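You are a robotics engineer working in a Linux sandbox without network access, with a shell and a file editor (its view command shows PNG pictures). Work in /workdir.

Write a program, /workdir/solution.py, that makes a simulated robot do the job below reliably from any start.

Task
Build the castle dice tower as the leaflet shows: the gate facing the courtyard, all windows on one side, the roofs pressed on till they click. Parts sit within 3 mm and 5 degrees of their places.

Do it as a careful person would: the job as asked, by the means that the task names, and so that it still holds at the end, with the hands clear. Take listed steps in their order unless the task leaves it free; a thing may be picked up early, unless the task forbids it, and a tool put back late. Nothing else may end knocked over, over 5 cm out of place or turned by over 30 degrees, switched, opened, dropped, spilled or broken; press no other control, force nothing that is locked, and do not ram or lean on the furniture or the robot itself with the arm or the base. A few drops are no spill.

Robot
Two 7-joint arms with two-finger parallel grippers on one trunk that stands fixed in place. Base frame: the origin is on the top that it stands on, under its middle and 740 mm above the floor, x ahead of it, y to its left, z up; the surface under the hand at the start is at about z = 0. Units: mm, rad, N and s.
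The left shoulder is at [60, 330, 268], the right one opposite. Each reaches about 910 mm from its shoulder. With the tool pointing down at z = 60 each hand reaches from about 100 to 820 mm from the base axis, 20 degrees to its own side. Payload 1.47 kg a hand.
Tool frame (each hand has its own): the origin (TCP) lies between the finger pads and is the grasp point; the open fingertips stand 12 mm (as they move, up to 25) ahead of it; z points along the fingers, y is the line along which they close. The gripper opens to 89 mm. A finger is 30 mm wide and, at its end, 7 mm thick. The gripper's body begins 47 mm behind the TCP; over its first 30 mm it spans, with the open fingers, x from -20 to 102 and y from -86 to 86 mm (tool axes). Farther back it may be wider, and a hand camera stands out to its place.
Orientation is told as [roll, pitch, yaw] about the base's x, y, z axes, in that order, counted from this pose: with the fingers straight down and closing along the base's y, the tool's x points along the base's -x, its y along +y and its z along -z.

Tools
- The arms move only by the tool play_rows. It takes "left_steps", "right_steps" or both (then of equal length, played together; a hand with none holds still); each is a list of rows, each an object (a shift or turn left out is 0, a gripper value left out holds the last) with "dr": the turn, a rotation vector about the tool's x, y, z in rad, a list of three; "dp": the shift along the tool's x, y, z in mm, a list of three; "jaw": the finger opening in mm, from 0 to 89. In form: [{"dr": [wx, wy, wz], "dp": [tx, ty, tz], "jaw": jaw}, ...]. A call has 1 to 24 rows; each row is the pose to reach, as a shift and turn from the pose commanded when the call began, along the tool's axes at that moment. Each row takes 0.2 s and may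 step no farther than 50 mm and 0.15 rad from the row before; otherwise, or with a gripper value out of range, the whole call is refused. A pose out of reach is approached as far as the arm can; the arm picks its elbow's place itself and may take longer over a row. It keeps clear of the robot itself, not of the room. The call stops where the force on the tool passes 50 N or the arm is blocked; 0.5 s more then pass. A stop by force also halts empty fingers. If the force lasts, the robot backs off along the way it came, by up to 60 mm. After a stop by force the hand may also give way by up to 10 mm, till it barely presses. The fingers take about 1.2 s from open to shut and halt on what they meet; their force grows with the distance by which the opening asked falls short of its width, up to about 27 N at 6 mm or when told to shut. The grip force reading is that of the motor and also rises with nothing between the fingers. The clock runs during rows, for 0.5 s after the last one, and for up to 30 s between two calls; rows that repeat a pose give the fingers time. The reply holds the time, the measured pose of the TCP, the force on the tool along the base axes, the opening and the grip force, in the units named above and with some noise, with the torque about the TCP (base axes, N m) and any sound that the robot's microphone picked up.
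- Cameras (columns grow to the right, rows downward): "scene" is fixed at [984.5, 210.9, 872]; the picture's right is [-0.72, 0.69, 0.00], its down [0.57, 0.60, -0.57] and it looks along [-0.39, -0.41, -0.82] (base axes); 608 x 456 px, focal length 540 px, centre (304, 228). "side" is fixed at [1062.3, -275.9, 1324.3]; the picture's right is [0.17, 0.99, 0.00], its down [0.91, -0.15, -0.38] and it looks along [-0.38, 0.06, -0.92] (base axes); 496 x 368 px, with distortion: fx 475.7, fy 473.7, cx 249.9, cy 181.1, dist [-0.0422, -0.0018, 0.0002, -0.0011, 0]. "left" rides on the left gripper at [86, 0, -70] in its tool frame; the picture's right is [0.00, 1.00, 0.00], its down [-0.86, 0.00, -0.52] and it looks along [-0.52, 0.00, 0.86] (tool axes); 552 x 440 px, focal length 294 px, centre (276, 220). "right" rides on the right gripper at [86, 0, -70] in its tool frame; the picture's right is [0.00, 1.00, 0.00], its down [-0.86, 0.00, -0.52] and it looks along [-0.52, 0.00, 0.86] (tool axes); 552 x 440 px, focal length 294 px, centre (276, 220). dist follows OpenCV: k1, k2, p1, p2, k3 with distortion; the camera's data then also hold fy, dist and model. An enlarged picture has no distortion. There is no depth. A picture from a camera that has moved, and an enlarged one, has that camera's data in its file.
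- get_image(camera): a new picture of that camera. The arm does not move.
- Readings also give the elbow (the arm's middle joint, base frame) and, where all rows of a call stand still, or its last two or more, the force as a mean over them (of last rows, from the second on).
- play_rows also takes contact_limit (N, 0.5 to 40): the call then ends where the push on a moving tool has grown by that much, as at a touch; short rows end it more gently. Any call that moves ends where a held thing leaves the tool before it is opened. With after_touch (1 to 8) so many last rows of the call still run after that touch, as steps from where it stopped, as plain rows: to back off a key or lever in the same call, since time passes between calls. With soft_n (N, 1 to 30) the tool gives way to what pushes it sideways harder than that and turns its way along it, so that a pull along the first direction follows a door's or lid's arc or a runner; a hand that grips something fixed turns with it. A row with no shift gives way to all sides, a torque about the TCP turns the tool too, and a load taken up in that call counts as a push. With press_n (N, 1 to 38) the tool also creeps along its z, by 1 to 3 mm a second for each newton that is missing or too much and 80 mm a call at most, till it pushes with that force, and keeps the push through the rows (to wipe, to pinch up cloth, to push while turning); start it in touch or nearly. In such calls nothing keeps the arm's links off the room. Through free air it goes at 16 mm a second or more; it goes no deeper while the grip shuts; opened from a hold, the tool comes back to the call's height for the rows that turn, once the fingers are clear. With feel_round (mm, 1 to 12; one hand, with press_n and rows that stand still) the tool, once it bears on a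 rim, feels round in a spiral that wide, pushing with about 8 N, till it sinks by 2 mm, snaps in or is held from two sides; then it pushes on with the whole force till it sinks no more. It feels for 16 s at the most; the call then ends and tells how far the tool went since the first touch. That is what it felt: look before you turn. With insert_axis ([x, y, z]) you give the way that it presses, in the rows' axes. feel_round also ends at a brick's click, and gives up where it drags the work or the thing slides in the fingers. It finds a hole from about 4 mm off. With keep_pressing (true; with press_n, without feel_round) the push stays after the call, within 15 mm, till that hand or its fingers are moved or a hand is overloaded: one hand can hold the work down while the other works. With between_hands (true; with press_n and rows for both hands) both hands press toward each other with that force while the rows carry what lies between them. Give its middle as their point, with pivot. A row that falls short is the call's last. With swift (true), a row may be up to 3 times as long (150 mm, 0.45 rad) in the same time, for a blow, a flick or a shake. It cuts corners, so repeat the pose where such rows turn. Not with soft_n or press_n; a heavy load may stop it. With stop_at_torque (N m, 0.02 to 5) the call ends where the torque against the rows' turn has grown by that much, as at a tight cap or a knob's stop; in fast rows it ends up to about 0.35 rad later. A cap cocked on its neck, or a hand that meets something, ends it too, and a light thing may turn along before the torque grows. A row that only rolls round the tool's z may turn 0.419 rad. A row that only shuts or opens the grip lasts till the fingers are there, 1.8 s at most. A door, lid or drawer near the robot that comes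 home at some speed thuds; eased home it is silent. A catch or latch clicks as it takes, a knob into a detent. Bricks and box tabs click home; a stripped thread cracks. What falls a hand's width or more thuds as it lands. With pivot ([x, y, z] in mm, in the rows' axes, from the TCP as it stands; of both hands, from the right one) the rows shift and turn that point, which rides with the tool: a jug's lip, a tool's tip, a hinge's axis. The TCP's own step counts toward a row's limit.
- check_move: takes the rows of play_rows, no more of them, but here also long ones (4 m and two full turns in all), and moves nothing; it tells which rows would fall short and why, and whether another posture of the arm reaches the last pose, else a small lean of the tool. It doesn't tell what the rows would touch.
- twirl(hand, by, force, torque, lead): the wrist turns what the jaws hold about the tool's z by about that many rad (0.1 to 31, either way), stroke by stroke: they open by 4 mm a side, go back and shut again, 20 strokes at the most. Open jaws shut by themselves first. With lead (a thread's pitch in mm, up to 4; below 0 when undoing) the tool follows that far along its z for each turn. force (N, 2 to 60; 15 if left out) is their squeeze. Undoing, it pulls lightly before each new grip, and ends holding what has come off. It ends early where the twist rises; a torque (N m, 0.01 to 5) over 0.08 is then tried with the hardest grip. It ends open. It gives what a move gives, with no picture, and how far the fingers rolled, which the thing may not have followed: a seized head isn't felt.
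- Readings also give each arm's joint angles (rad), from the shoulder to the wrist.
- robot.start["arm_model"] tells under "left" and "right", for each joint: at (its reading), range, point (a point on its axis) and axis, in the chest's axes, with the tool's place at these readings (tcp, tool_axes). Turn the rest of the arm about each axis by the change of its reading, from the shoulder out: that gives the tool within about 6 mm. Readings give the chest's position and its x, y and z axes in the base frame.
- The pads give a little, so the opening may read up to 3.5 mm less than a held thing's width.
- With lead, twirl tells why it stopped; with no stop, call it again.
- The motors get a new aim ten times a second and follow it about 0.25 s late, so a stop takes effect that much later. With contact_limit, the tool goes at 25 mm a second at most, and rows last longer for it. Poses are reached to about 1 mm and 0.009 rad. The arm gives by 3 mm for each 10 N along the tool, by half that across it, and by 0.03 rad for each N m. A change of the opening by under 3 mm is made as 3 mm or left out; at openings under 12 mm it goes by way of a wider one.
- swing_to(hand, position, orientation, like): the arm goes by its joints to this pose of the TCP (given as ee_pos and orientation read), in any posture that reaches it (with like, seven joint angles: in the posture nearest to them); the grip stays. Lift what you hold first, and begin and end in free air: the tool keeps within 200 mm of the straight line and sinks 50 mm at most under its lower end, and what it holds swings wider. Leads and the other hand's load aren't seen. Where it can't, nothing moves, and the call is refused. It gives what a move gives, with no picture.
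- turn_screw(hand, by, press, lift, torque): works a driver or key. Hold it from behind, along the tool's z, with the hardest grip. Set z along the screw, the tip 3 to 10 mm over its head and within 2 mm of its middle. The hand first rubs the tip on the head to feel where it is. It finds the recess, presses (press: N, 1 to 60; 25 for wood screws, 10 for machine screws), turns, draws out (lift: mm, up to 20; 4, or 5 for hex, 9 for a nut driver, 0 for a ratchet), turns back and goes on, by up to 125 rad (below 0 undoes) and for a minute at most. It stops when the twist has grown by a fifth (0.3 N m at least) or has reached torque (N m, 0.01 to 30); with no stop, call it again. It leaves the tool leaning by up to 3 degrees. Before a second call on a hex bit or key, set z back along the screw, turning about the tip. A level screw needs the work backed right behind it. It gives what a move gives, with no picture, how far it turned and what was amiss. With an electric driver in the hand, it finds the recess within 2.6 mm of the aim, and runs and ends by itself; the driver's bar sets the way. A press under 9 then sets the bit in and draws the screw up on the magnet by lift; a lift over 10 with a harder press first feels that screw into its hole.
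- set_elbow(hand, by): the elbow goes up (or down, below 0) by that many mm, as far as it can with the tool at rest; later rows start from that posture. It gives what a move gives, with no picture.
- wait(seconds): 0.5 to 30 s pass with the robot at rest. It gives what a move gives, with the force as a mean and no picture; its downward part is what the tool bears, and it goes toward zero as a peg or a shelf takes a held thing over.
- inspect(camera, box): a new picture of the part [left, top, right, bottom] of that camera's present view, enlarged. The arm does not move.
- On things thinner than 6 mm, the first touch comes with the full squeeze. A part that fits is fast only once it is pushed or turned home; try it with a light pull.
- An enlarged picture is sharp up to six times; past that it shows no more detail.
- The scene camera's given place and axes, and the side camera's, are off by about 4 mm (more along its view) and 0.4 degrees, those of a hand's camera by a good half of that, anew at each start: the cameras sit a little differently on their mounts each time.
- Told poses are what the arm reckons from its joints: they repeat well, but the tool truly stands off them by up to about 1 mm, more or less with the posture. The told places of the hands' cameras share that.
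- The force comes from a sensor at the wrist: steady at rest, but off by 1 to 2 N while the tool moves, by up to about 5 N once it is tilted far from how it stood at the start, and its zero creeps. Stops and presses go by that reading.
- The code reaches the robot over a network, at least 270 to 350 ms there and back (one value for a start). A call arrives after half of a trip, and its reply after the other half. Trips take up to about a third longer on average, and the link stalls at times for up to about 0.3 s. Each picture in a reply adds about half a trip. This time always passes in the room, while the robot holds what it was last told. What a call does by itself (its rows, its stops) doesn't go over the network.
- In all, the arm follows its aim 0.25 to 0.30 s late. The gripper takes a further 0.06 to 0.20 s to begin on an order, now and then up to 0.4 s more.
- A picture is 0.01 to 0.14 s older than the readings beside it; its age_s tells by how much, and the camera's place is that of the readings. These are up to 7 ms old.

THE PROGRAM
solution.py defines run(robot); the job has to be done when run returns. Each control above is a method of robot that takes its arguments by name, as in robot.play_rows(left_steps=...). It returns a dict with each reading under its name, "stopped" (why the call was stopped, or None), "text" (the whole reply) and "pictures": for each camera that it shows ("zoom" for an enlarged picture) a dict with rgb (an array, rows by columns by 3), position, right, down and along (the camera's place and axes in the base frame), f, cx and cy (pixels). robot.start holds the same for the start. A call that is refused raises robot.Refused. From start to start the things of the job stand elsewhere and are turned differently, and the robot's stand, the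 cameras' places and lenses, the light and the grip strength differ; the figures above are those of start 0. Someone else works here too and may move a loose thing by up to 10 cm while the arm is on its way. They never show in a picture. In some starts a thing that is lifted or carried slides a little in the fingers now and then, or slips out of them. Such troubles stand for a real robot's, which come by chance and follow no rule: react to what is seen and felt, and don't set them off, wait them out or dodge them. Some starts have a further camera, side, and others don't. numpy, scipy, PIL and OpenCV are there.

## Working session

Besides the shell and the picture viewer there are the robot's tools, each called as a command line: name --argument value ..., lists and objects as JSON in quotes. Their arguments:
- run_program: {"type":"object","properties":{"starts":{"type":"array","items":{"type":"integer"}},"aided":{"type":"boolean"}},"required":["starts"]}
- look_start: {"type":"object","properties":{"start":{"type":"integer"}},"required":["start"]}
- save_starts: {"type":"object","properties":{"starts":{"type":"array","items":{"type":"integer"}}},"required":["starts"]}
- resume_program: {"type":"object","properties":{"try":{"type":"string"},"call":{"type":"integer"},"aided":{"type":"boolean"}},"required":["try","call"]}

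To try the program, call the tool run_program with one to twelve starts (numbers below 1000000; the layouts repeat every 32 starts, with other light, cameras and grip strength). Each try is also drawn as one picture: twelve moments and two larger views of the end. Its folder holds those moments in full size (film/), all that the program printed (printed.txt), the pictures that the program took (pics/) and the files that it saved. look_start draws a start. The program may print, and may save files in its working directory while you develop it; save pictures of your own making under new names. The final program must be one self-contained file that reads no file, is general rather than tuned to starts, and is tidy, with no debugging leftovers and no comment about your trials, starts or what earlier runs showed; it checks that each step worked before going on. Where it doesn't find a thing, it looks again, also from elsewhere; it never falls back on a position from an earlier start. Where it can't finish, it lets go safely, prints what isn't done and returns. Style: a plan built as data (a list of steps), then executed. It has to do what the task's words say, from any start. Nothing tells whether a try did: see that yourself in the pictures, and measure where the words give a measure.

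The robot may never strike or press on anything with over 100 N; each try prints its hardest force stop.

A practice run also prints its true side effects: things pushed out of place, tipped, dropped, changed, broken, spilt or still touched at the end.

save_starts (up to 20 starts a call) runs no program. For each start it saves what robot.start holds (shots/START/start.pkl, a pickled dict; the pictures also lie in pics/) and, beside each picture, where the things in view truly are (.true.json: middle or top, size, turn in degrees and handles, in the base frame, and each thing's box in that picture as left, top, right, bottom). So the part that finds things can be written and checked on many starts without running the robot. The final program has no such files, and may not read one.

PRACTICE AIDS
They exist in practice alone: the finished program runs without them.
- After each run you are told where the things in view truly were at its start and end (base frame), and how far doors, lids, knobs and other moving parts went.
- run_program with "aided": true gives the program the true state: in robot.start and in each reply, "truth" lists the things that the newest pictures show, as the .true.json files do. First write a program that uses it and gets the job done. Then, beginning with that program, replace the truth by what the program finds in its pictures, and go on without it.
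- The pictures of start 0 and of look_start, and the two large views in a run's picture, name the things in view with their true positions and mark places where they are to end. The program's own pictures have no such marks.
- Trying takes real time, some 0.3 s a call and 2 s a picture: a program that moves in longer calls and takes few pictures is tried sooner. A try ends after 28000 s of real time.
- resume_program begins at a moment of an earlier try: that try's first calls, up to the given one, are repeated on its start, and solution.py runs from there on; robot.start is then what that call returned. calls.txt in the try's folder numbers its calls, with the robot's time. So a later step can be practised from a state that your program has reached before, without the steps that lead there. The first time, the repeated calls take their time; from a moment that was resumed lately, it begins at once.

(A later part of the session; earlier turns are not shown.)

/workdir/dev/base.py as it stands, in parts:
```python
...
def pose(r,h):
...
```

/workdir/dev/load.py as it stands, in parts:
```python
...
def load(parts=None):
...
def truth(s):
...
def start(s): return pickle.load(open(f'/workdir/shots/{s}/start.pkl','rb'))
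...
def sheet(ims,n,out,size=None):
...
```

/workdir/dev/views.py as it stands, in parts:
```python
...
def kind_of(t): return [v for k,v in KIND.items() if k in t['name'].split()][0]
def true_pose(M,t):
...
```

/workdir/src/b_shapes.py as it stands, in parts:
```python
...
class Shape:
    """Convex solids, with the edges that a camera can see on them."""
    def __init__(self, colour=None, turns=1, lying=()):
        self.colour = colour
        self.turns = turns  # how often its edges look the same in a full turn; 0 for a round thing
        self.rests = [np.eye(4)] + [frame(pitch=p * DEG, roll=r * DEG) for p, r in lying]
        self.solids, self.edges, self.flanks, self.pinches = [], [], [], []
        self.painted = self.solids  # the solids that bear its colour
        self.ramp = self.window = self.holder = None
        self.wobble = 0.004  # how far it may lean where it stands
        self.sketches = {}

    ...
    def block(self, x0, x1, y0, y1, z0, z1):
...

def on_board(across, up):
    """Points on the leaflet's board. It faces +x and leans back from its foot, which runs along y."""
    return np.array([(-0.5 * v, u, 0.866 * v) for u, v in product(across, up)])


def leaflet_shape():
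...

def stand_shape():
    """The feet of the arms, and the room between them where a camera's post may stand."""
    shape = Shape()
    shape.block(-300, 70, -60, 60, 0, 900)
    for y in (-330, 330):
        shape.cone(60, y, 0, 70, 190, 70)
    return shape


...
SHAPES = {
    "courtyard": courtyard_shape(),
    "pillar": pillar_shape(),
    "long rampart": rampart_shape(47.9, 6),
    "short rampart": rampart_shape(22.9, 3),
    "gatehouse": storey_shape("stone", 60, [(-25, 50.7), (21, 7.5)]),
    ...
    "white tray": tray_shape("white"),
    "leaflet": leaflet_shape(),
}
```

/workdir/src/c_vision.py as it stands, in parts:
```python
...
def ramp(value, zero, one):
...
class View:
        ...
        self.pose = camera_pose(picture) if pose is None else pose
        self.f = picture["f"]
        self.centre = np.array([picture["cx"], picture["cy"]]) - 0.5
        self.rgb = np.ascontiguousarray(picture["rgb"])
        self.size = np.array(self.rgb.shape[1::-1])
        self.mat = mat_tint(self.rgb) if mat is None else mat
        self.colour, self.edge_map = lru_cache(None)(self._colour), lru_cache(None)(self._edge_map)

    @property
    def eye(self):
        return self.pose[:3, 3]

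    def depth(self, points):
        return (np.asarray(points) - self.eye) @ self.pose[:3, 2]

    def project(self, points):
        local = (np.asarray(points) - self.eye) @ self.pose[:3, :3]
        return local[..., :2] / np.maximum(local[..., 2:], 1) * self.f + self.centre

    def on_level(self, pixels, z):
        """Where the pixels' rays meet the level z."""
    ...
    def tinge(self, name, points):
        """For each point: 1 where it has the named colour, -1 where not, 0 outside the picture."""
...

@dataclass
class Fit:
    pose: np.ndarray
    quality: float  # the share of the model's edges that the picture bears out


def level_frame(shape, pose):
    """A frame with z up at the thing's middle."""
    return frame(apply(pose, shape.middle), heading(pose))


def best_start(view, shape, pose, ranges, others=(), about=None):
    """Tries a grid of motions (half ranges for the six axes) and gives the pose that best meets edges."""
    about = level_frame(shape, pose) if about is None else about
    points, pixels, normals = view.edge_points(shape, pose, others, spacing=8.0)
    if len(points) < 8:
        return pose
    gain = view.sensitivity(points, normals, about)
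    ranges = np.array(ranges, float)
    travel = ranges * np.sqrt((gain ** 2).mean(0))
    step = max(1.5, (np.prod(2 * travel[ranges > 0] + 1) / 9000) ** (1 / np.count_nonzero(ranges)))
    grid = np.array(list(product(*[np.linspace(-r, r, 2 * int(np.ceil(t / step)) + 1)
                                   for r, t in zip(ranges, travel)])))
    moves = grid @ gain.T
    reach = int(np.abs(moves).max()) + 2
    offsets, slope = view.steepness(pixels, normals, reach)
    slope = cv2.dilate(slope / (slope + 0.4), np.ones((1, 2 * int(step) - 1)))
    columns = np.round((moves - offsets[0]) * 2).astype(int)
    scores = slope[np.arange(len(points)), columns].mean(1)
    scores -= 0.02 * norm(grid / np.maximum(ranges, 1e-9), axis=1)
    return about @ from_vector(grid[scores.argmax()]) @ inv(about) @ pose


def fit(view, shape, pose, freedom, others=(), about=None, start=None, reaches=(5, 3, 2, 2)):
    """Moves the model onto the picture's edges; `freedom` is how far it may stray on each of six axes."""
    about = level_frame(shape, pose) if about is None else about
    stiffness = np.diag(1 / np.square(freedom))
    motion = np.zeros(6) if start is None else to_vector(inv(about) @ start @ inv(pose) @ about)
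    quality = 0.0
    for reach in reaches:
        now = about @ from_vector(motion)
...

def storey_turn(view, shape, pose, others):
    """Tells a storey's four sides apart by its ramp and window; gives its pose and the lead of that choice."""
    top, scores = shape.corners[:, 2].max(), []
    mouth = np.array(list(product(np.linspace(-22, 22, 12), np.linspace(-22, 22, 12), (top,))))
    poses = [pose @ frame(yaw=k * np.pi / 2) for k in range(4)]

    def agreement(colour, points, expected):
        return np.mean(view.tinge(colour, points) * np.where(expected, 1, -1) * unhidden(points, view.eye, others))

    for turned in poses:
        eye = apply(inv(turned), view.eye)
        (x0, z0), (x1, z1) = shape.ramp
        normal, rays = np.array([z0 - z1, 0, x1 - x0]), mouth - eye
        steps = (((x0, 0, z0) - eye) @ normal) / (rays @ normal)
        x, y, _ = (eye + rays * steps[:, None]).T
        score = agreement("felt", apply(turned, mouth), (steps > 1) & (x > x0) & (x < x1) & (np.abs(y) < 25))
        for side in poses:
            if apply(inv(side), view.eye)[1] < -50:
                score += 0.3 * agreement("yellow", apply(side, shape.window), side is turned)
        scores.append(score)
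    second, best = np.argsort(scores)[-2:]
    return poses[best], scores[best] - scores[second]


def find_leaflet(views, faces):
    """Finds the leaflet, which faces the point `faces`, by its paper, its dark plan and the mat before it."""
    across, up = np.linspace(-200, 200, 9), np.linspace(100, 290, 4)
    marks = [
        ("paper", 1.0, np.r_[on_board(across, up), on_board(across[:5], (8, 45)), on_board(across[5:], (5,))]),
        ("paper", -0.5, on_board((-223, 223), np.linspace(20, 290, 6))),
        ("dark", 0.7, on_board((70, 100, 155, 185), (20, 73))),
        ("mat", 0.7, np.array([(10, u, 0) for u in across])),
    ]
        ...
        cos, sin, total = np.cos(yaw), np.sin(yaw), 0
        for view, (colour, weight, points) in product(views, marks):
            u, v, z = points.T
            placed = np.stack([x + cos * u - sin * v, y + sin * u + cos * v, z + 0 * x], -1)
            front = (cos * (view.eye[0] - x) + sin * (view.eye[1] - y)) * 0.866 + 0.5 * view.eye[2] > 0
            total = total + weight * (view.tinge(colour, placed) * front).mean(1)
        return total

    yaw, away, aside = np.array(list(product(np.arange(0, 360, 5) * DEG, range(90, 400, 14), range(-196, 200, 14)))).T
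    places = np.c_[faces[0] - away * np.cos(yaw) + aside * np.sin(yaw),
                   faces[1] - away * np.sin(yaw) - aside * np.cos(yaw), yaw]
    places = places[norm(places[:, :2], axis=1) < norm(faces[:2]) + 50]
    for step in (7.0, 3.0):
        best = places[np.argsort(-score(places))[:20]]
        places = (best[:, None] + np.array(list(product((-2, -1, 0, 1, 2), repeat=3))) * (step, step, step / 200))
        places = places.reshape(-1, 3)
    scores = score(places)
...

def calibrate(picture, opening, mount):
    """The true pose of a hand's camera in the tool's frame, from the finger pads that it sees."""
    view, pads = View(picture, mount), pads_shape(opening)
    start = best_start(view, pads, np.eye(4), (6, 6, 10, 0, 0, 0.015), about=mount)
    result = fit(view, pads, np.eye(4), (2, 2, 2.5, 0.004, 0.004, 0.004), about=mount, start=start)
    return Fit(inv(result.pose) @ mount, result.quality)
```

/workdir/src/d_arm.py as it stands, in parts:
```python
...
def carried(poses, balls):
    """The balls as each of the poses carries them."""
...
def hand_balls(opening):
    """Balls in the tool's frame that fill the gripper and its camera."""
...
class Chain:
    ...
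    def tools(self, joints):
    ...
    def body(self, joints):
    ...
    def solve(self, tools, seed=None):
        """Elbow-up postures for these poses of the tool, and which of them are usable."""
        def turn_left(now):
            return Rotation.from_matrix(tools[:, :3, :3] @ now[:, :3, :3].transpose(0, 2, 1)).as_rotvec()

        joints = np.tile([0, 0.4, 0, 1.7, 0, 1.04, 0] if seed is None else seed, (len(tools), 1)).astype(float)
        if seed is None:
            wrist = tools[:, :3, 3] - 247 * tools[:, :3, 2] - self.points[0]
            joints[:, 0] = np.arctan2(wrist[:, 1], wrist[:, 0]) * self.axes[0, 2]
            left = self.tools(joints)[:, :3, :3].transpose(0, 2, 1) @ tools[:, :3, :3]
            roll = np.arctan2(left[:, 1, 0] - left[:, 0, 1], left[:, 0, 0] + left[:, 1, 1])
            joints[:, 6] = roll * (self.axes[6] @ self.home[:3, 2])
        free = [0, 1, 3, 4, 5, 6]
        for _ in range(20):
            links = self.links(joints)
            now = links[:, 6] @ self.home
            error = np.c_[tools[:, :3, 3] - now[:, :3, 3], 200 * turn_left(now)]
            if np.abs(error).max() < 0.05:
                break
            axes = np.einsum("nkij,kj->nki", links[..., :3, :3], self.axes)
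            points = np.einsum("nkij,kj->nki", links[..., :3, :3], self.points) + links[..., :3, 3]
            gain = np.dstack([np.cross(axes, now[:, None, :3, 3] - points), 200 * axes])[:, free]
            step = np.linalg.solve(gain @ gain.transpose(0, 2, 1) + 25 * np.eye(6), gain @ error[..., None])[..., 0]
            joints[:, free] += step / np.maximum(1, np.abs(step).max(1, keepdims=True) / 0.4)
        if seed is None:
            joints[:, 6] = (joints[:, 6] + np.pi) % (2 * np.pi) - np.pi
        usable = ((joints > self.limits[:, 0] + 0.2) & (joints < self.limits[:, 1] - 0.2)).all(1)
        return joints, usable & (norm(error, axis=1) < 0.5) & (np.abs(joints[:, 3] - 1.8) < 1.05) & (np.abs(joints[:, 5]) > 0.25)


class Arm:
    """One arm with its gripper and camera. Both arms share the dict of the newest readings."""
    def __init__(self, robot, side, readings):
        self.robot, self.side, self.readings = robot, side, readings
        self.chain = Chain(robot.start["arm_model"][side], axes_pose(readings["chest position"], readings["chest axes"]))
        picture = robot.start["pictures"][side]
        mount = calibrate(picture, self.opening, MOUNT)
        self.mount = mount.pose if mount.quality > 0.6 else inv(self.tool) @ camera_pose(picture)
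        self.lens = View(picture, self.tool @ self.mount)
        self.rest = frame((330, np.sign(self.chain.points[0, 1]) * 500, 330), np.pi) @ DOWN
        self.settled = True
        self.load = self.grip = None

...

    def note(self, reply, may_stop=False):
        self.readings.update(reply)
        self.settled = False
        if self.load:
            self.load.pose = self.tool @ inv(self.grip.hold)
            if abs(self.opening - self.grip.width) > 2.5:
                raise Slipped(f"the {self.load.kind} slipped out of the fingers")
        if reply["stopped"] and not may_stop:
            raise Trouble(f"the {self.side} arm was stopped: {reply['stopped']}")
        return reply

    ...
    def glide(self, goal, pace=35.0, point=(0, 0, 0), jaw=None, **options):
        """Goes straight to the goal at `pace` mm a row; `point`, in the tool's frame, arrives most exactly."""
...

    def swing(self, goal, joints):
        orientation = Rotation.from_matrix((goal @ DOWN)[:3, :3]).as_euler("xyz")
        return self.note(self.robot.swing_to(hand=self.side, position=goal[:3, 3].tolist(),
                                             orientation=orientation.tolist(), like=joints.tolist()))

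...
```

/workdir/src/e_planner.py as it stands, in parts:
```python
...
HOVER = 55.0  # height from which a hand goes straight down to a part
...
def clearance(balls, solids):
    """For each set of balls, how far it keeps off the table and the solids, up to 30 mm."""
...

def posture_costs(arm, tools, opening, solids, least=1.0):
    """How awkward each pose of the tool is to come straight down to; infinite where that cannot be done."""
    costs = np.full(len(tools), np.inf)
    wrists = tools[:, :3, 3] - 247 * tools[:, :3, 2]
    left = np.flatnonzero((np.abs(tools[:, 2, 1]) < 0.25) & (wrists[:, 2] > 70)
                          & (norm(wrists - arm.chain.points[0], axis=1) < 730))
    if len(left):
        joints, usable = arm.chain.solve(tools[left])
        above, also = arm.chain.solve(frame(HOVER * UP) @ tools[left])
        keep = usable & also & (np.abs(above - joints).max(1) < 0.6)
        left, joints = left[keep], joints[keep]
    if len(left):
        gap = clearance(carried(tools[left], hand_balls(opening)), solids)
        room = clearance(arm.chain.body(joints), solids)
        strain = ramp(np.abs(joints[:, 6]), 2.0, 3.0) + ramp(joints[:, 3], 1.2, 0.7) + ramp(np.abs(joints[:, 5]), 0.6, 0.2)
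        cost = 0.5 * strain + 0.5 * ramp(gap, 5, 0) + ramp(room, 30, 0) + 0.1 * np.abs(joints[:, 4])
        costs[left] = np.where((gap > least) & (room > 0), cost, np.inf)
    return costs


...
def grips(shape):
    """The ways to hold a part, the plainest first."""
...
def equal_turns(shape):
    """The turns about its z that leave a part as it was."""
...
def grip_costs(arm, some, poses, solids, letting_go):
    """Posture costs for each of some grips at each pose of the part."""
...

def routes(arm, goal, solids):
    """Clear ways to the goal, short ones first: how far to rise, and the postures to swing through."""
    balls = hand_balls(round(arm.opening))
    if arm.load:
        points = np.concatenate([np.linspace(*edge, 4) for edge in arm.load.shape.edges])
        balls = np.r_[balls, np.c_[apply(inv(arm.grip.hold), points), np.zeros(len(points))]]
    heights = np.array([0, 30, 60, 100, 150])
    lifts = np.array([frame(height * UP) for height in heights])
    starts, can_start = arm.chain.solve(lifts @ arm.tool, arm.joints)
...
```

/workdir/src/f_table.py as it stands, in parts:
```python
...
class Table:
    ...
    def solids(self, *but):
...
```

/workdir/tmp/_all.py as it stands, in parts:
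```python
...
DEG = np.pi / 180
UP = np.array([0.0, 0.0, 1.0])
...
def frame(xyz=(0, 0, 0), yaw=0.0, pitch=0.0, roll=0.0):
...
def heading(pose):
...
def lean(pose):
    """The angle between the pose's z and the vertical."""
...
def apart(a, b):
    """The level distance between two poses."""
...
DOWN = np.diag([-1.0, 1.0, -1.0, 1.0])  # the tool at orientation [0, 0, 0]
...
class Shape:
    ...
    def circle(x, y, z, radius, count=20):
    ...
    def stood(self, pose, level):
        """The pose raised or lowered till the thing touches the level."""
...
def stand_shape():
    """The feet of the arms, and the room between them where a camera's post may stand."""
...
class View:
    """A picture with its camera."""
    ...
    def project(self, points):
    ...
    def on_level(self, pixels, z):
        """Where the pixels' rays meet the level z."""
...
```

View /workdir/tmp/a.png

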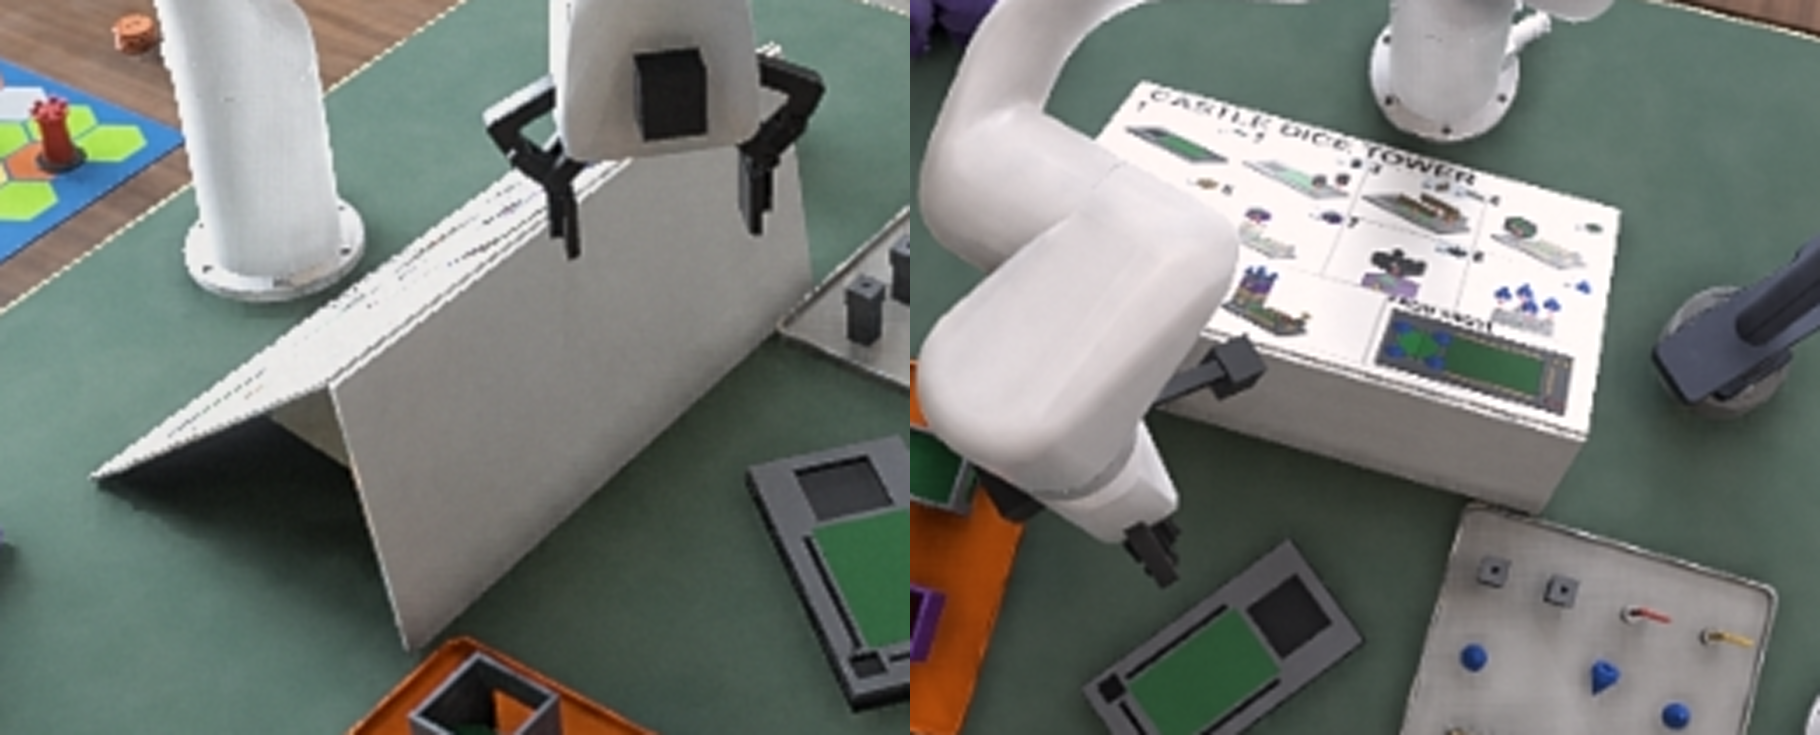

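```bash
cd /workdir && cat > tmp/l3.py <<'E'
import sys; sys.path.insert(0,'dev')
from load import *
import numpy as np, cv2
np.set_printoptions(precision=0,suppress=True)
M=load('abc'); st=start(25)
v=M.View(st['pictures']['scene']); w=M.View(st['pictures']['side'])
S=lambda x,y:np.array([90+x/3.5-.5,120+y/3.5-.5]); B=lambda x,y:np.array([120+(x-910)/3.5-.5,50+y/3.5-.5])
print('blank foot',v.on_level(S(408,650),0),w.on_level(B(1548,510),0),'print foot',v.on_level(S(95,477),0),w.on_level(B(1142,82),0),w.on_level(B(1620,208),0))
for z in (140,160,170,180,200): print(z,v.on_level(S(330,385),z),w.on_level(B(1588,437),z))
print([ (t['name'],t['centre']) for t in truth(25) if 'pillar' in t['name'] or 'court' in t['name'] or 'gate' in t['name']])
E
python tmp/l3.py
```

```text
blank foot [ 480. -269.    0.] [187.  35.   0.] print foot [ 290. -447.    0.] [ 283. -452.    0.] [  -2. -148.    0.]
140 [ 405. -292.  140.] [160.  11. 140.]
160 [ 430. -291.  160.] [164.  12. 160.]
170 [ 442. -291.  170.] [167.  13. 170.]
180 [ 455. -290.  180.] [169.  13. 180.]
200 [ 480. -290.  200.] [174.  15. 200.]
[('castle courtyard', [472.0, 5.0, 7.0]), ('grey gatehouse', [586.0, -239.0, 34.0]), ('corner pillar', [254.0, 53.0, 26.0]), ('corner pillar', [217.0, 94.0, 26.0])]
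```

```bash
cd /workdir && python - <<'E'
import pickle,numpy as np
zs=[]
for s in range(32):
    st=pickle.load(open(f'shots/{s}/start.pkl','rb'))
    zs+=[st['left_ee_pos'],st['right_ee_pos']]
    d=[k for k,p in st['pictures'].items() if 'dist' in p]
    print(s,d,np.round(st['pictures']['scene']['position']),st['pictures']['scene']['rgb'].shape,round(st['pictures']['scene']['f']),round(st['pictures']['left']['f']),np.round(st['chest position']),end=' | ' if s%2==0 else '\n')
print(np.min(zs,0),np.max(zs,0))
E
python - <<'E'
import re
p='/workdir/src/b_shapes.py'; s=open(p).read()
a=s.index('def on_board'); b=s.index('def stand_shape')
s=s[:a]+'''def leaflet_shape(ridge, back, printed):
    """A tent whose front rises from the y axis to the ridge (x, z), and whose back comes down at x = `back`."""
    def front(across, up):
        return np.array([(v * ridge[0], u, v * ridge[1]) for u, v in product(across, np.divide(up, norm(ridge)))])

    shape, across, length = Shape(), np.linspace(-200, 200, 9), norm(ridge)
    shape.solids.append(np.r_[front((-211, 211), (0, length)), [(back, u, 0) for u in (-211, 211)]])
    paper = np.r_[front(across, np.linspace(100, length - 12, 4)), front(across[:5], (8, 45)), front(across[5:], (5,))]
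    shape.marks = [
        ("paper", 1.0, paper),
        ("paper", -0.5, front((-223, 223), np.linspace(20, length - 12, 6))),
        ("dark", 0.7, front((70, 100, 155, 185), (20, 73))) if printed else ("mat", -0.2, paper),
        ("mat", 0.7, np.array([(10, u, 0) for u in across])),
    ]
    return shape


def headroom_shape():
    """The room that anything on the table may take up."""
    shape = Shape()
    shape.block(200, 900, -900, 900, 0, 265)
    return shape


'''+s[b:]
s=s.replace('''    "leaflet": leaflet_shape(),
''','''    "leaflet": leaflet_shape((-151, 262), -300, printed=True),
    "tipped leaflet": leaflet_shape((-42, 170), -265, printed=False),
''')
s=s.replace("self.ramp = self.window = self.holder = None","self.ramp = self.window = self.holder = self.marks = None")
open(p,'w').write(s)
p='/workdir/src/c_vision.py'; s=open(p).read()
a=s.index('def find_leaflet'); b=s.index('    yaw, away, aside')
s=s[:a]+'''def find_tent(views, shape, faces):
    """Finds the leaflet's stand, which faces the point `faces`, by the colours at its marks."""
    def score(places):
        x, y, yaw = places.T[..., None]
        cos, sin, total = np.cos(yaw), np.sin(yaw), 0
        for view, (colour, weight, points) in product(views, shape.marks):
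            u, v, z = points.T
            placed = np.stack([x + cos * u - sin * v, y + sin * u + cos * v, z + 0 * x], -1)
            front = cos * (view.eye[0] - x) + sin * (view.eye[1] - y) > -0.25 * view.eye[2]
            total = total + weight * (view.tinge(colour, placed) * front).mean(1) / len(views)
        return total

'''+s[b:]
open(p,'w').write(s)
E
cat > tmp/t3.py <<'E'
import sys; sys.path.insert(0,'dev')
from load import *
import numpy as np, cv2
from numpy.linalg import inv,norm
M=load('abcd'); np.set_printoptions(precision=0,suppress=True,linewidth=200)
L=pickle.load(open('tmp/leaf.pkl','rb'))
for s in range(32):
    st=start(s); V=[M.View(st['pictures'][k],p) for k,p in zip(('scene','left','right'),L[s][1])]
    c=[t for t in truth(s) if 'court' in t['name']][0]; row=[]
    for vs in (V[:1],V):
      for k in ('leaflet','tipped leaflet'):
        f=M.find_tent(vs,M.SHAPES[k],c['centre']); row+=[f.pose[:2,3],round(np.degrees(M.heading(f.pose))),round(f.quality,2),'|']
    print(s,L[s][0][:2,3],*row)
E
OMP_NUM_THREADS=1 python tmp/t3.py
```

```text
0 ['side'] [984. 211. 872.] (456, 608, 3) 540 294 [  0.   0. 268.] | 1 ['side'] [1234. -358. 1108.] (456, 608, 3) 614 294 [ -0.   0. 268.]
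2 ['side'] [1143. -765.  633.] (456, 608, 3) 592 294 [ -0.  -0. 268.] | 3 ['side'] [1205.  300.  633.] (456, 608, 3) 536 294 [ -0.   0. 268.]
4 ['side'] [ 992. -617.  856.] (456, 608, 3) 514 294 [  0.  -0. 268.] | 5 ['side'] [1050.  463. 1140.] (456, 608, 3) 626 294 [  0.  -0. 268.]
6 ['side'] [837. 461. 762.] (456, 608, 3) 480 294 [  0.  -0. 268.] | 7 ['side'] [1305.  478.  951.] (456, 608, 3) 626 294 [ -0.   0. 268.]
8 ['side'] [1008. -838.  630.] (456, 608, 3) 538 294 [ -0.   0. 268.] | 9 ['side'] [1090. -820.  606.] (456, 608, 3) 570 294 [  0.   0. 268.]
10 ['side'] [1185. -751. 1144.] (456, 608, 3) 626 294 [  0.   0. 268.] | 11 ['side'] [1011. -829.  651.] (456, 608, 3) 531 294 [ -0.   0. 268.]
12 ['side'] [1027.  474.  610.] (456, 608, 3) 538 294 [  0.  -0. 268.] | 13 ['side'] [682. 503. 744.] (456, 608, 3) 483 294 [  0.  -0. 268.]
14 ['side'] [1379. -390.  903.] (456, 608, 3) 626 294 [  0.   0. 268.] | 15 ['side'] [1128. -690.  747.] (456, 608, 3) 550 294 [  0.   0. 268.]
16 ['side'] [944. 490. 640.] (456, 608, 3) 517 294 [  0.   0. 268.] | 17 ['side'] [1155.  709. 1294.] (456, 608, 3) 616 294 [ -0.  -0. 268.]
18 ['side'] [865. 271. 892.] (456, 608, 3) 505 294 [  0.   0. 268.] | 19 ['side'] [552. 767. 600.] (456, 608, 3) 533 294 [  0.  -0. 268.]
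20 ['side'] [918. 345. 828.] (456, 608, 3) 513 294 [  0.  -0. 268.] | 21 ['side'] [1143.  380.  612.] (456, 608, 3) 527 294 [ -0.   0. 268.]
22 ['side'] [915. 308. 850.] (456, 608, 3) 514 294 [ -0.  -0. 268.] | 23 ['side'] [1061.  389.  675.] (456, 608, 3) 534 294 [ -0.  -0. 268.]
24 ['side'] [1036.  440.  649.] (456, 608, 3) 564 294 [ -0.   0. 268.] | 25 ['side'] [1373. -264.  916.] (456, 608, 3) 626 294 [  0.  -0. 268.]
26 ['side'] [1021. -753.  702.] (456, 608, 3) 514 294 [ -0.  -0. 268.] | 27 ['side'] [1057. -716.  710.] (456, 608, 3) 542 294 [ -0.   0. 268.]
28 ['side'] [1111. -152.  752.] (456, 608, 3) 493 294 [  0.  -0. 268.] | 29 ['side'] [1125.  412.  608.] (456, 608, 3) 546 294 [ -0.   0. 268.]
30 ['side'] [ 952. -851.  664.] (456, 608, 3) 504 294 [ -0.   0. 268.] | 31 ['side'] [1253.  648.  813.] (456, 608, 3) 626 294 [  0.  -0. 268.]
[ 351.5 -325.8  240.6] [583.2 564.2 348.5]
0 [ 358. -225.] [ 361. -222.] -9 2.39 | [ 373. -174.] -9 1.89 | [ 360. -216.] -9 1.39 | [ 362. -194.] -9 0.93 |
1 [ 322. -196.] [ 312. -191.] 37 2.26 | [ 352. -243.] 36 1.95 | [ 317. -191.] 37 1.11 | [468. 229.] -135 1.32 |
2 [ 366. -229.] [ 363. -230.] -1 2.54 | [ 359. -272.] 0 1.91 | [ 367. -236.] 1 1.61 | [ 365. -242.] 1 1.16 |
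3 [ 369. -217.] [ 360. -220.] -4 2.49 | [ 360. -202.] -4 1.82 | [ 365. -218.] -5 1.8 | [ 367. -208.] -4 1.32 |
4 [ 346. -164.] [ 345. -164.] -4 2.31 | [ 335. -162.] -4 2.0 | [ 346. -164.] -4 1.61 | [ 345. -147.] -5 1.25 |
5 [ 362. -149.] [ 360. -152.] 4 2.47 | [ 372. -108.] 14 1.93 | [ 362. -149.] 5 1.29 | [ 357. -127.] 6 0.95 |
6 [ 361. -163.] [ 359. -172.] 5 2.32 | [ 361. -107.] 15 1.88 | [ 361. -163.] 6 1.85 | [ 359. -156.] 6 1.31 |
7 [ 361. -233.] [ 360. -219.] -9 2.46 | [ 346. -276.] -8 1.81 | [ 362. -230.] -8 1.4 | [ 370. -176.] -4 1.04 |
8 [ 348. -211.] [ 340. -201.] 4 2.29 | [ 349. -264.] 3 1.91 | [ 345. -211.] 4 1.42 | [ 345. -217.] 5 1.13 |
9 [ 367. -211.] [ 361. -219.] -3 2.21 | [ 346. -281.] -2 1.84 | [ 367. -211.] 1 0.93 | [ 366. -172.] 4 0.8 |
10 [ 348. -215.] [ 317. -202.] 4 2.3 | [ 323. -262.] 6 1.89 | [ 348. -215.] 5 0.85 | [ 366. -250.] -1 0.79 |
11 [ 357. -199.] [ 359. -208.] 2 2.19 | [ 350. -270.] 2 1.83 | [ 357. -199.] 4 0.88 | [ 374. -262.] -2 0.81 |
12 [ 353. -154.] [ 351. -156.] 1 2.35 | [ 343. -216.] 1 1.87 | [ 353. -154.] 1 1.69 | [ 352. -210.] 1 1.2 |
13 [ 350. -193.] [ 355. -197.] 9 2.17 | [ 343. -196.] 10 1.75 | [ 350. -193.] 9 1.48 | [ 347. -197.] 9 1.17 |
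14 [ 297. -164.] [ 294. -166.] 35 2.53 | [ 350. -241.] 38 1.89 | [ 297. -164.] 36 1.1 | [ 353. -245.] 38 0.97 |
15 [ 361. -169.] [ 353. -165.] 2 2.39 | [ 356. -212.] 2 1.97 | [ 361. -169.] 3 1.76 | [ 360. -224.] 2 1.27 |
16 [ 349. -186.] [ 345. -188.] 2 2.54 | [ 345. -242.] 0 1.83 | [ 349. -186.] 0 1.9 | [ 344. -162.] 1 1.32 |
17 [ 359. -149.] [ 350. -143.] 2 2.44 | [363. -75.] 15 1.91 | [ 359. -145.] 2 1.15 | [ 355. -138.] 2 1.0 |
18 [ 352. -213.] [ 339. -224.] 4 2.38 | [ 335. -182.] 7 1.92 | [ 352. -213.] 5 1.54 | [ 342. -193.] 5 1.22 |
19 [ 303. -199.] [ 304. -197.] 40 2.12 | [ 386. -200.] 13 1.78 | [ 303. -199.] 40 0.97 | [ 301. -196.] 40 0.91 |
20 [ 354. -228.] [ 354. -231.] 0 2.44 | [ 358. -178.] 3 1.99 | [ 354. -228.] 0 1.43 | [ 352. -190.] 1 1.23 |
21 [ 358. -237.] [ 348. -241.] -5 2.38 | [ 336. -286.] -7 1.78 | [ 357. -236.] -7 1.27 | [ 357. -229.] -7 1.08 |
22 [ 345. -172.] [ 347. -172.] 5 2.31 | [ 341. -134.] 6 1.94 | [ 343. -172.] 3 1.72 | [ 341. -133.] 6 1.37 |
23 [ 352. -182.] [ 357. -180.] -6 2.56 | [ 349. -239.] -5 1.87 | [ 352. -183.] -5 1.85 | [ 351. -177.] -6 1.37 |
24 [ 352. -200.] [ 345. -210.] 9 2.16 | [ 344. -157.] 15 1.81 | [ 352. -200.] 8 1.23 | [ 352. -185.] 8 1.03 |
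25 [ 435. -189.] [ 442. -157.] 9 1.35 | [ 340. -117.] 42 1.97 | [ 435. -189.] 28 0.65 | [ 367. -131.] 39 0.93 |
26 [ 350. -209.] [ 333. -205.] 4 2.28 | [ 340. -267.] 4 1.94 | [ 350. -209.] 3 1.46 | [ 350. -266.] 3 1.22 |
27 [ 355. -233.] [ 364. -239.] -6 2.42 | [ 358. -241.] -6 2.07 | [ 356. -223.] -5 1.5 | [ 354. -239.] -5 1.2 |
28 [ 300. -175.] [ 290. -174.] 36 2.23 | [ 317. -210.] 38 2.0 | [ 301. -175.] 38 0.77 | [484. 212.] -135 1.26 |
29 [ 358. -175.] [ 344. -180.] 5 2.34 | [ 340. -170.] 5 1.91 | [ 357. -172.] 4 1.57 | [ 351. -158.] 4 1.32 |
30 [ 344. -169.] [ 342. -167.] -8 2.26 | [ 344. -186.] -8 1.97 | [ 344. -169.] -10 1.57 | [ 335. -237.] -8 1.12 |
31 [ 345. -166.] [ 315. -173.] -6 2.31 | [ 306. -227.] -7 1.88 | [ 345. -167.] -8 1.64 | [ 348. -143.] -6 1.16 |
```

```bash
cd /workdir && python - <<'E'
p='/workdir/src/c_vision.py'; s=open(p).read()
a=s.index('def find_tent'); b=s.index('def calibrate')
s=s[:a]+'''def facing(point):
    """Rows [x, y, heading] of the places from which the leaflet would face the point."""
    yaw, away, aside = np.array(list(product(np.arange(0, 360, 5) * DEG, range(90, 400, 14), range(-196, 200, 14)))).T
    places = np.c_[point[0] - away * np.cos(yaw) + aside * np.sin(yaw),
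                   point[1] - away * np.sin(yaw) - aside * np.cos(yaw), yaw]
    return places[norm(places[:, :2], axis=1) < norm(point[:2]) + 50]


def find_tent(views, shape, places):
    """Finds the leaflet near one of the places, by the colours at its marks."""
    def score(places):
        x, y, yaw = places.T[..., None]
        cos, sin, total = np.cos(yaw), np.sin(yaw), 0
        for view, (colour, weight, points) in product(views, shape.marks):
            u, v, z = points.T
            placed = np.stack([x + cos * u - sin * v, y + sin * u + cos * v, z + 0 * x], -1)
            front = cos * (view.eye[0] - x) + sin * (view.eye[1] - y) > -0.25 * view.eye[2]
            total = total + weight * (view.tinge(colour, placed) * front).mean(1)
        return total

    for step in (14.0, 7.0, 3.0):
        best = places[np.argsort(-score(places))[:20]]
        places = best[:, None] + np.array(list(product((-2, -1, 0, 1, 2), repeat=3))) * (step, step, step / 200)
        places = places.reshape(-1, 3)
    scores = score(places)
    x, y, yaw = places[scores.argmax()]
    return Fit(frame((x, y, 0), yaw), scores.max())


'''+s[b:]
s=s.replace('''def storey_turn(''','''def track(view, shape, pose, others, ranges, freedom, about=None):
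    """Fits a thing that has moved by no more than the ranges."""
    start = best_start(view, shape, pose, ranges, others, about)
    return fit(view, shape, pose, freedom, others, about, start)


def storey_turn(''') if False else s
open(p,'w').write(s)

p='/workdir/src/d_arm.py'; s=open(p).read()
s=s.replace('''    def swing(self, goal, joints):''','''    def carry(self, pose, **options):
        """Brings what the hand holds straight to the pose."""
        return self.glide(pose @ self.grip.hold, point=inv(self.grip.hold)[:3, 3], **options)

    def swing(self, goal, joints):''')
s=s.replace('''        self.lens = View(picture, self.tool @ self.mount)
''','''        self.lens = View(picture)
''')
open(p,'w').write(s)

p='/workdir/src/e_planner.py'; s=open(p).read()
a=s.index('@dataclass\nclass Transfer'); b=s.index('def routes')
s=s[:a]+'''@dataclass
class Transfer:
    cost: float
    arm: Arm
    grip: Grip
    source: np.ndarray
    goal: int  # which of the goals


def transfers(arms, some, sources, goals, solids):
    """The ways to bring a part from one of its equal poses to a goal with one of some grips."""
    some = [grip for grip in some if within_reason(sources @ grip.hold).any() and within_reason(goals @ grip.hold).any()]
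    for arm in arms:
        taking = grip_costs(arm, some, sources, solids, letting_go=False)
        able = np.flatnonzero(np.isfinite(taking.min(1)))
        for k, placing in zip(able, grip_costs(arm, [some[k] for k in able], goals, solids, letting_go=True)):
            cost = some[k].cost + taking[k].min() + 0.3 * arm.resting
            for goal in np.flatnonzero(np.isfinite(placing)):
                yield Transfer(cost + placing[goal], arm, some[k], sources[taking[k].argmin()], goal)


def best_transfer(arms, shape, pose, goals, solids, onward=None):
    """The best way to bring a part to one of the goals in one grip, or None.

    With `onward`, a second grip has to lead from that goal to one of these poses.
    """
    sources, goals = pose @ np.array(equal_turns(shape)), np.array(goals)
    ways, further = [], np.full(len(goals), 0.0 if onward is None else np.inf)
    best, done, every = None, 0, grips(shape)
    while done < len(every) and not (best and best.cost < every[done].cost + 0.6):
        some = every[done:done + done // 2 + 4]
        done += len(some)
        ways += transfers(arms, some, sources, goals, solids)
        if onward is not None:
            for way in transfers(arms, some, np.array(onward), goals, solids):
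                further[way.goal] = min(further[way.goal], way.cost)
        best = min((way for way in ways if np.isfinite(further[way.goal])),
                   key=lambda way: way.cost + further[way.goal], default=None)
    return best


'''+s[b:]
s=s.replace('''def posture_costs(arm, tools, opening, solids, least=1.0):
    """How awkward each pose of the tool is to come straight down to; infinite where that cannot be done."""
    costs = np.full(len(tools), np.inf)
    wrists = tools[:, :3, 3] - 247 * tools[:, :3, 2]
    left = np.flatnonzero((np.abs(tools[:, 2, 1]) < 0.25) & (wrists[:, 2] > 70)
                          & (norm(wrists - arm.chain.points[0], axis=1) < 730))
    if len(left):
        joints, usable = arm.chain.solve(tools[left])
        above, also = arm.chain.solve(frame(HOVER * UP) @ tools[left])
        keep = usable & also & (np.abs(above - joints).max(1) < 0.6)
        left, joints = left[keep], joints[keep]
    if len(left):
        gap = clearance(carried(tools[left], hand_balls(opening)), solids)
        room = clearance(arm.chain.body(joints), solids)
        strain = ramp(np.abs(joints[:, 6]), 2.0, 3.0) + ramp(joints[:, 3], 1.2, 0.7) + ramp(np.abs(joints[:, 5]), 0.6, 0.2)
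        cost = 0.5 * strain + 0.5 * ramp(gap, 5, 0) + ramp(room, 30, 0) + 0.1 * np.abs(joints[:, 4])
        costs[left] = np.where((gap > least) & (room > 0), cost, np.inf)
    return costs
''','''def wrists(tools):
    return tools[:, :3, 3] - 247 * tools[:, :3, 2]


def within_reason(tools):
    """Which poses of the tool have the fingers level with each other and the wrist off the table."""
    return (np.abs(tools[:, 2, 1]) < 0.25) & (wrists(tools)[:, 2] > 70)


def posture_costs(arm, tools, opening, solids, least=1.0):
    """How awkward each pose of the tool is to come straight down to; infinite where that cannot be done."""
    costs, gaps = np.full(len(tools), np.inf), np.full(len(tools), -np.inf)
    left = np.flatnonzero(within_reason(tools) & (norm(wrists(tools) - arm.chain.points[0], axis=1) < 730))
    if len(left):
        gaps[left] = clearance(carried(tools[left], hand_balls(opening)), solids)
        left = np.flatnonzero(gaps > least)
    if len(left):
        joints, usable = arm.chain.solve(tools[left])
        above, also = arm.chain.solve(frame(HOVER * UP) @ tools[left])
        room = clearance(arm.chain.body(joints), solids)
        gaps[left] = np.minimum(gaps[left], clearance(carried(frame(20 * UP) @ tools[left], hand_balls(opening)), solids))
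        strain = ramp(np.abs(joints[:, 6]), 2.0, 3.0) + ramp(joints[:, 3], 1.2, 0.7) + ramp(np.abs(joints[:, 5]), 0.6, 0.2)
        cost = 0.5 * strain + 0.5 * ramp(gaps[left], 5, 0) + ramp(room, 30, 0) + 0.1 * np.abs(joints[:, 4])
        usable &= also & (np.abs(above - joints).max(1) < 0.6) & (room > 0) & (gaps[left] > least)
        costs[left] = np.where(usable, cost, np.inf)
    return costs
''')
s=s.replace('''        wrist = tools[:, :3, 3] - 247 * tools[:, :3, 2]''','''        wrist = wrists(tools)''')
open(p,'w').write(s)
p='/workdir/src/d_arm.py'; s=open(p).read()
s=s.replace('''    def note(self, reply''','''    @property
    def resting(self):
        return apart(self.tool, self.rest) < 30

    def note(self, reply''')
open(p,'w').write(s)
E
cat > tmp/p2.py <<'E'
import sys; sys.path.insert(0,'dev')
from load import *; from views import *
M=load('abcde'); globals().update({k:v for k,v in vars(M).items() if not k.startswith('__')})
np.set_printoptions(precision=2,suppress=True,linewidth=200)
L=pickle.load(open('tmp/leaf.pkl','rb'))
class R: pass
PL=[('pillar',[(81,-36,8,0),(81,36,8,0)]),('short rampart',[(81,0,8,90)]),('long rampart',[(19,-36,8,0),(19,36,8,0)]),('gatehouse',[(-64,0,8,0)]),('beige storey',[(-64,0,62,0)]),('purple storey',[(-64,0,104,0)]),('crown',[(-64,0,146,0)]),
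 ('roof',[(-64+a,b,181.2,0) for a in(-22,22) for b in (-22,22)]),('red pennant',[(81,-36,40,0)]),('yellow pennant',[(81,36,40,0)])]
for s in map(int,sys.argv[1:]):
    r=R(); r.start=start(s); rd=dict(r.start); arms=[Arm(r,h,rd) for h in('left','right')]
    T=truth(s); th=[]
    for t in T:
        k=kind_of(t); p=true_pose(M,t)
        if t['tilt']>20: p=SHAPES[k].stood(p,4)
        th.append([k,p,False])
    court=[t for t in th if t[0]=='courtyard'][0][1]
    fx=[(stand_shape(),np.eye(4)),(SHAPES['leaflet'],L[s][0]) if s!=25 else (SHAPES['tipped leaflet'],frame((334,-117,0),44*DEG))]
    fx+=[(SHAPES[k].holder,p) for k,p,_ in th if SHAPES[k].holder]
    fl=Shape(); fl.block(100,900,-900,900,0,3.5); fx.append((fl,np.eye(4)))
    out=[]
    for kind,seats in PL:
        seats=[frame(x[:3],x[3]*DEG) for x in seats]; sh=SHAPES[kind]
        while seats:
            loose=[t for t in th if t[0]==kind and not t[2]]
            if not loose: out.append(kind+' unseen'); break
            t=max(loose,key=lambda t:lean(t[1])); turns=equal_turns(sh)
            goals=[court@a@b for a in seats for b in turns]
            t0=time.time(); w=best_transfer(arms,sh,t[1],goals,[(SHAPES[k],p) for k,p,_ in th if p is not t[1]]+fx); dt=time.time()-t0
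            g=w.goal if w else 0
            nm=kind[:5]+('L' if lean(t[1])>1 else '')
            if not w: out.append(f'{nm} NONE({dt:.0f}s)')
            elif w.cost>1 or dt>3: out.append(f"{nm} {w.arm.side[0]} c{w.cost:.1f} t{lean(w.source@w.grip.hold@DOWN)/DEG:.0f}>{lean(goals[g]@w.grip.hold@DOWN)/DEG:.0f} ({dt:.0f}s)")
            t[1]=goals[g]; t[2]=True; seats.pop(g//len(turns))
    print(s,' | '.join(out),flush=True)
E
export OMP_NUM_THREADS=1; (python tmp/p2.py $(seq 0 15) > tmp/o1.txt 2>&1 & sleep 1; python tmp/p2.py $(seq 16 31) > tmp/o2.txt 2>&1; wait); cat tmp/o1.txt tmp/o2.txt
```

```text
0 roofL r c3.8 t35>82 (5s) | roofL r c4.1 t27>90 (4s)
1 short r c1.6 t15>15 (0s) | beige r c1.1 t15>15 (0s) | roofL r c5.8 t18>105 (1s) | roof NONE(2s) | red p r c1.9 t15>15 (0s) | yello NONE(0s)
2 roofL l c3.7 t35>82 (3s)
3 roofL l c4.5 t12>105 (3s)
4 short NONE(1s) | roofL r c3.9 t20>98 (4s) | roofL l c4.0 t35>82 (2s) | roof r c1.2 t0>0 (1s)
5 roofL l c3.9 t27>90 (5s) | roofL l c4.1 t35>82 (1s)
6 roofL r c3.5 t35>82 (3s) | roofL l c4.0 t27>90 (2s)
7 roofL l c3.7 t35>82 (2s)
8 roofL l c3.8 t35>82 (2s)
9 roofL r c3.6 t35>82 (2s)
10 roofL l c3.7 t35>82 (3s) | roofL l c3.9 t35>82 (1s) | roof r c1.2 t8>8 (0s)
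11 roofL l c4.1 t27>90 (2s) | roofL l c4.6 t35>82 (2s)
12 roofL l c3.8 t35>82 (2s)
13 roofL l c3.7 t35>82 (2s) | roof r c1.0 t8>8 (0s)
14 short l c1.4 t23>23 (0s) | roofL r c3.8 t35>82 (6s) | roofL r c5.6 t19>98 (3s) | roof NONE(2s) | red p r c1.3 t8>8 (0s) | yello NONE(1s)
15 roofL r c3.7 t27>90 (5s)
16 roofL r c3.6 t35>82 (3s) | roofL r c4.8 t4>112 (3s)
17 short NONE(0s) | roofL l c4.3 t35>82 (1s)
18 short NONE(0s) | roofL l c3.7 t35>82 (4s)
19 short l c1.4 t23>23 (0s) | roofL r c4.9 t12>105 (4s) | roofL l c3.8 t35>82 (1s) | roof NONE(2s) | red p r c4.8 t23>23 (0s) | yello NONE(0s)
20 roofL l c4.0 t35>82 (2s)
21 roofL l c4.0 t19>98 (2s) | roofL r c4.0 t12>105 (3s)
22 roofL r c3.5 t35>82 (3s) | roofL r c3.6 t35>82 (2s) | roof r c1.0 t8>8 (0s)
23 roofL l c3.7 t35>82 (4s) | roofL r c4.0 t20>98 (2s)
24 short NONE(0s) | roofL l c4.2 t27>90 (3s)
25 short l c1.4 t23>22 (0s) | roofL r c3.7 t35>82 (4s) | roofL l c3.7 t35>82 (4s) | roof NONE(2s) | red p r c1.3 t8>7 (0s) | yello r c7.0 t45>45 (0s)
26 short l c2.7 t30>30 (0s) | roofL l c3.7 t27>90 (5s)
27 roofL l c3.7 t35>82 (3s) | roofL r c3.8 t35>82 (2s)
28 short l c1.4 t23>23 (0s) | roofL l c3.7 t35>82 (4s) | roofL l c3.9 t35>82 (0s) | roof NONE(2s) | red p r c4.8 t23>23 (0s) | yello NONE(0s)
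29 short NONE(1s) | roofL l c4.1 t35>82 (4s)
30 roofL r c6.0 t14>112 (2s) | roof r c1.5 t8>8 (1s)
31 roofL l c3.8 t35>82 (2s) | roofL NONE(0s) | roof r c1.5 t8>8 (1s)
```

```bash
cd /workdir && cat tmp/post.py; python - <<'E'
import cv2,numpy as np,sys
sys.path.insert(0,'dev')
from load import *
M=load('abcde')
ims=[]
for s in (1,14,19,25,28,7):
  for k in ('scene','side'):
    st=start(s); v=M.View(st['pictures'][k]); im=v.rgb[...,::-1].copy()
    for z in (0,200,400,600,800):
        for u in v.project(M.Shape.circle(0,0,z,40)): cv2.circle(im,tuple(int(x) for x in u),1,(0,0,255),-1)
    ims.append(im)
sheet(ims,4,'tmp/a.png',(480,360))
E
```

```text
import sys; sys.path.insert(0,'dev')
from load import *
import cv2,numpy as np
M=load('abcdef'); ims=[]
for s in (1,14,19):
  st=start(s)
  for c in st['pictures']:
    if c in('left','right'): continue
    v=M.View(st['pictures'][c]); im=v.rgb[...,::-1].copy()
    for z,col in((0,(0,0,255)),(100,(0,255,255))):
      for x in(-100,0,100):
        for y in(-100,0,100):
            u=v.project([x,y,z]); cv2.circle(im,tuple(np.round(u).astype(int)),3 if x or y else 5,col,-1)
    cv2.putText(im,f'{s} {c} {np.round(v.eye)}',(5,20),0,.6,(0,0,255),2); ims.append(im)
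sheet(ims,3,'tmp/a.png',(608,456))
```

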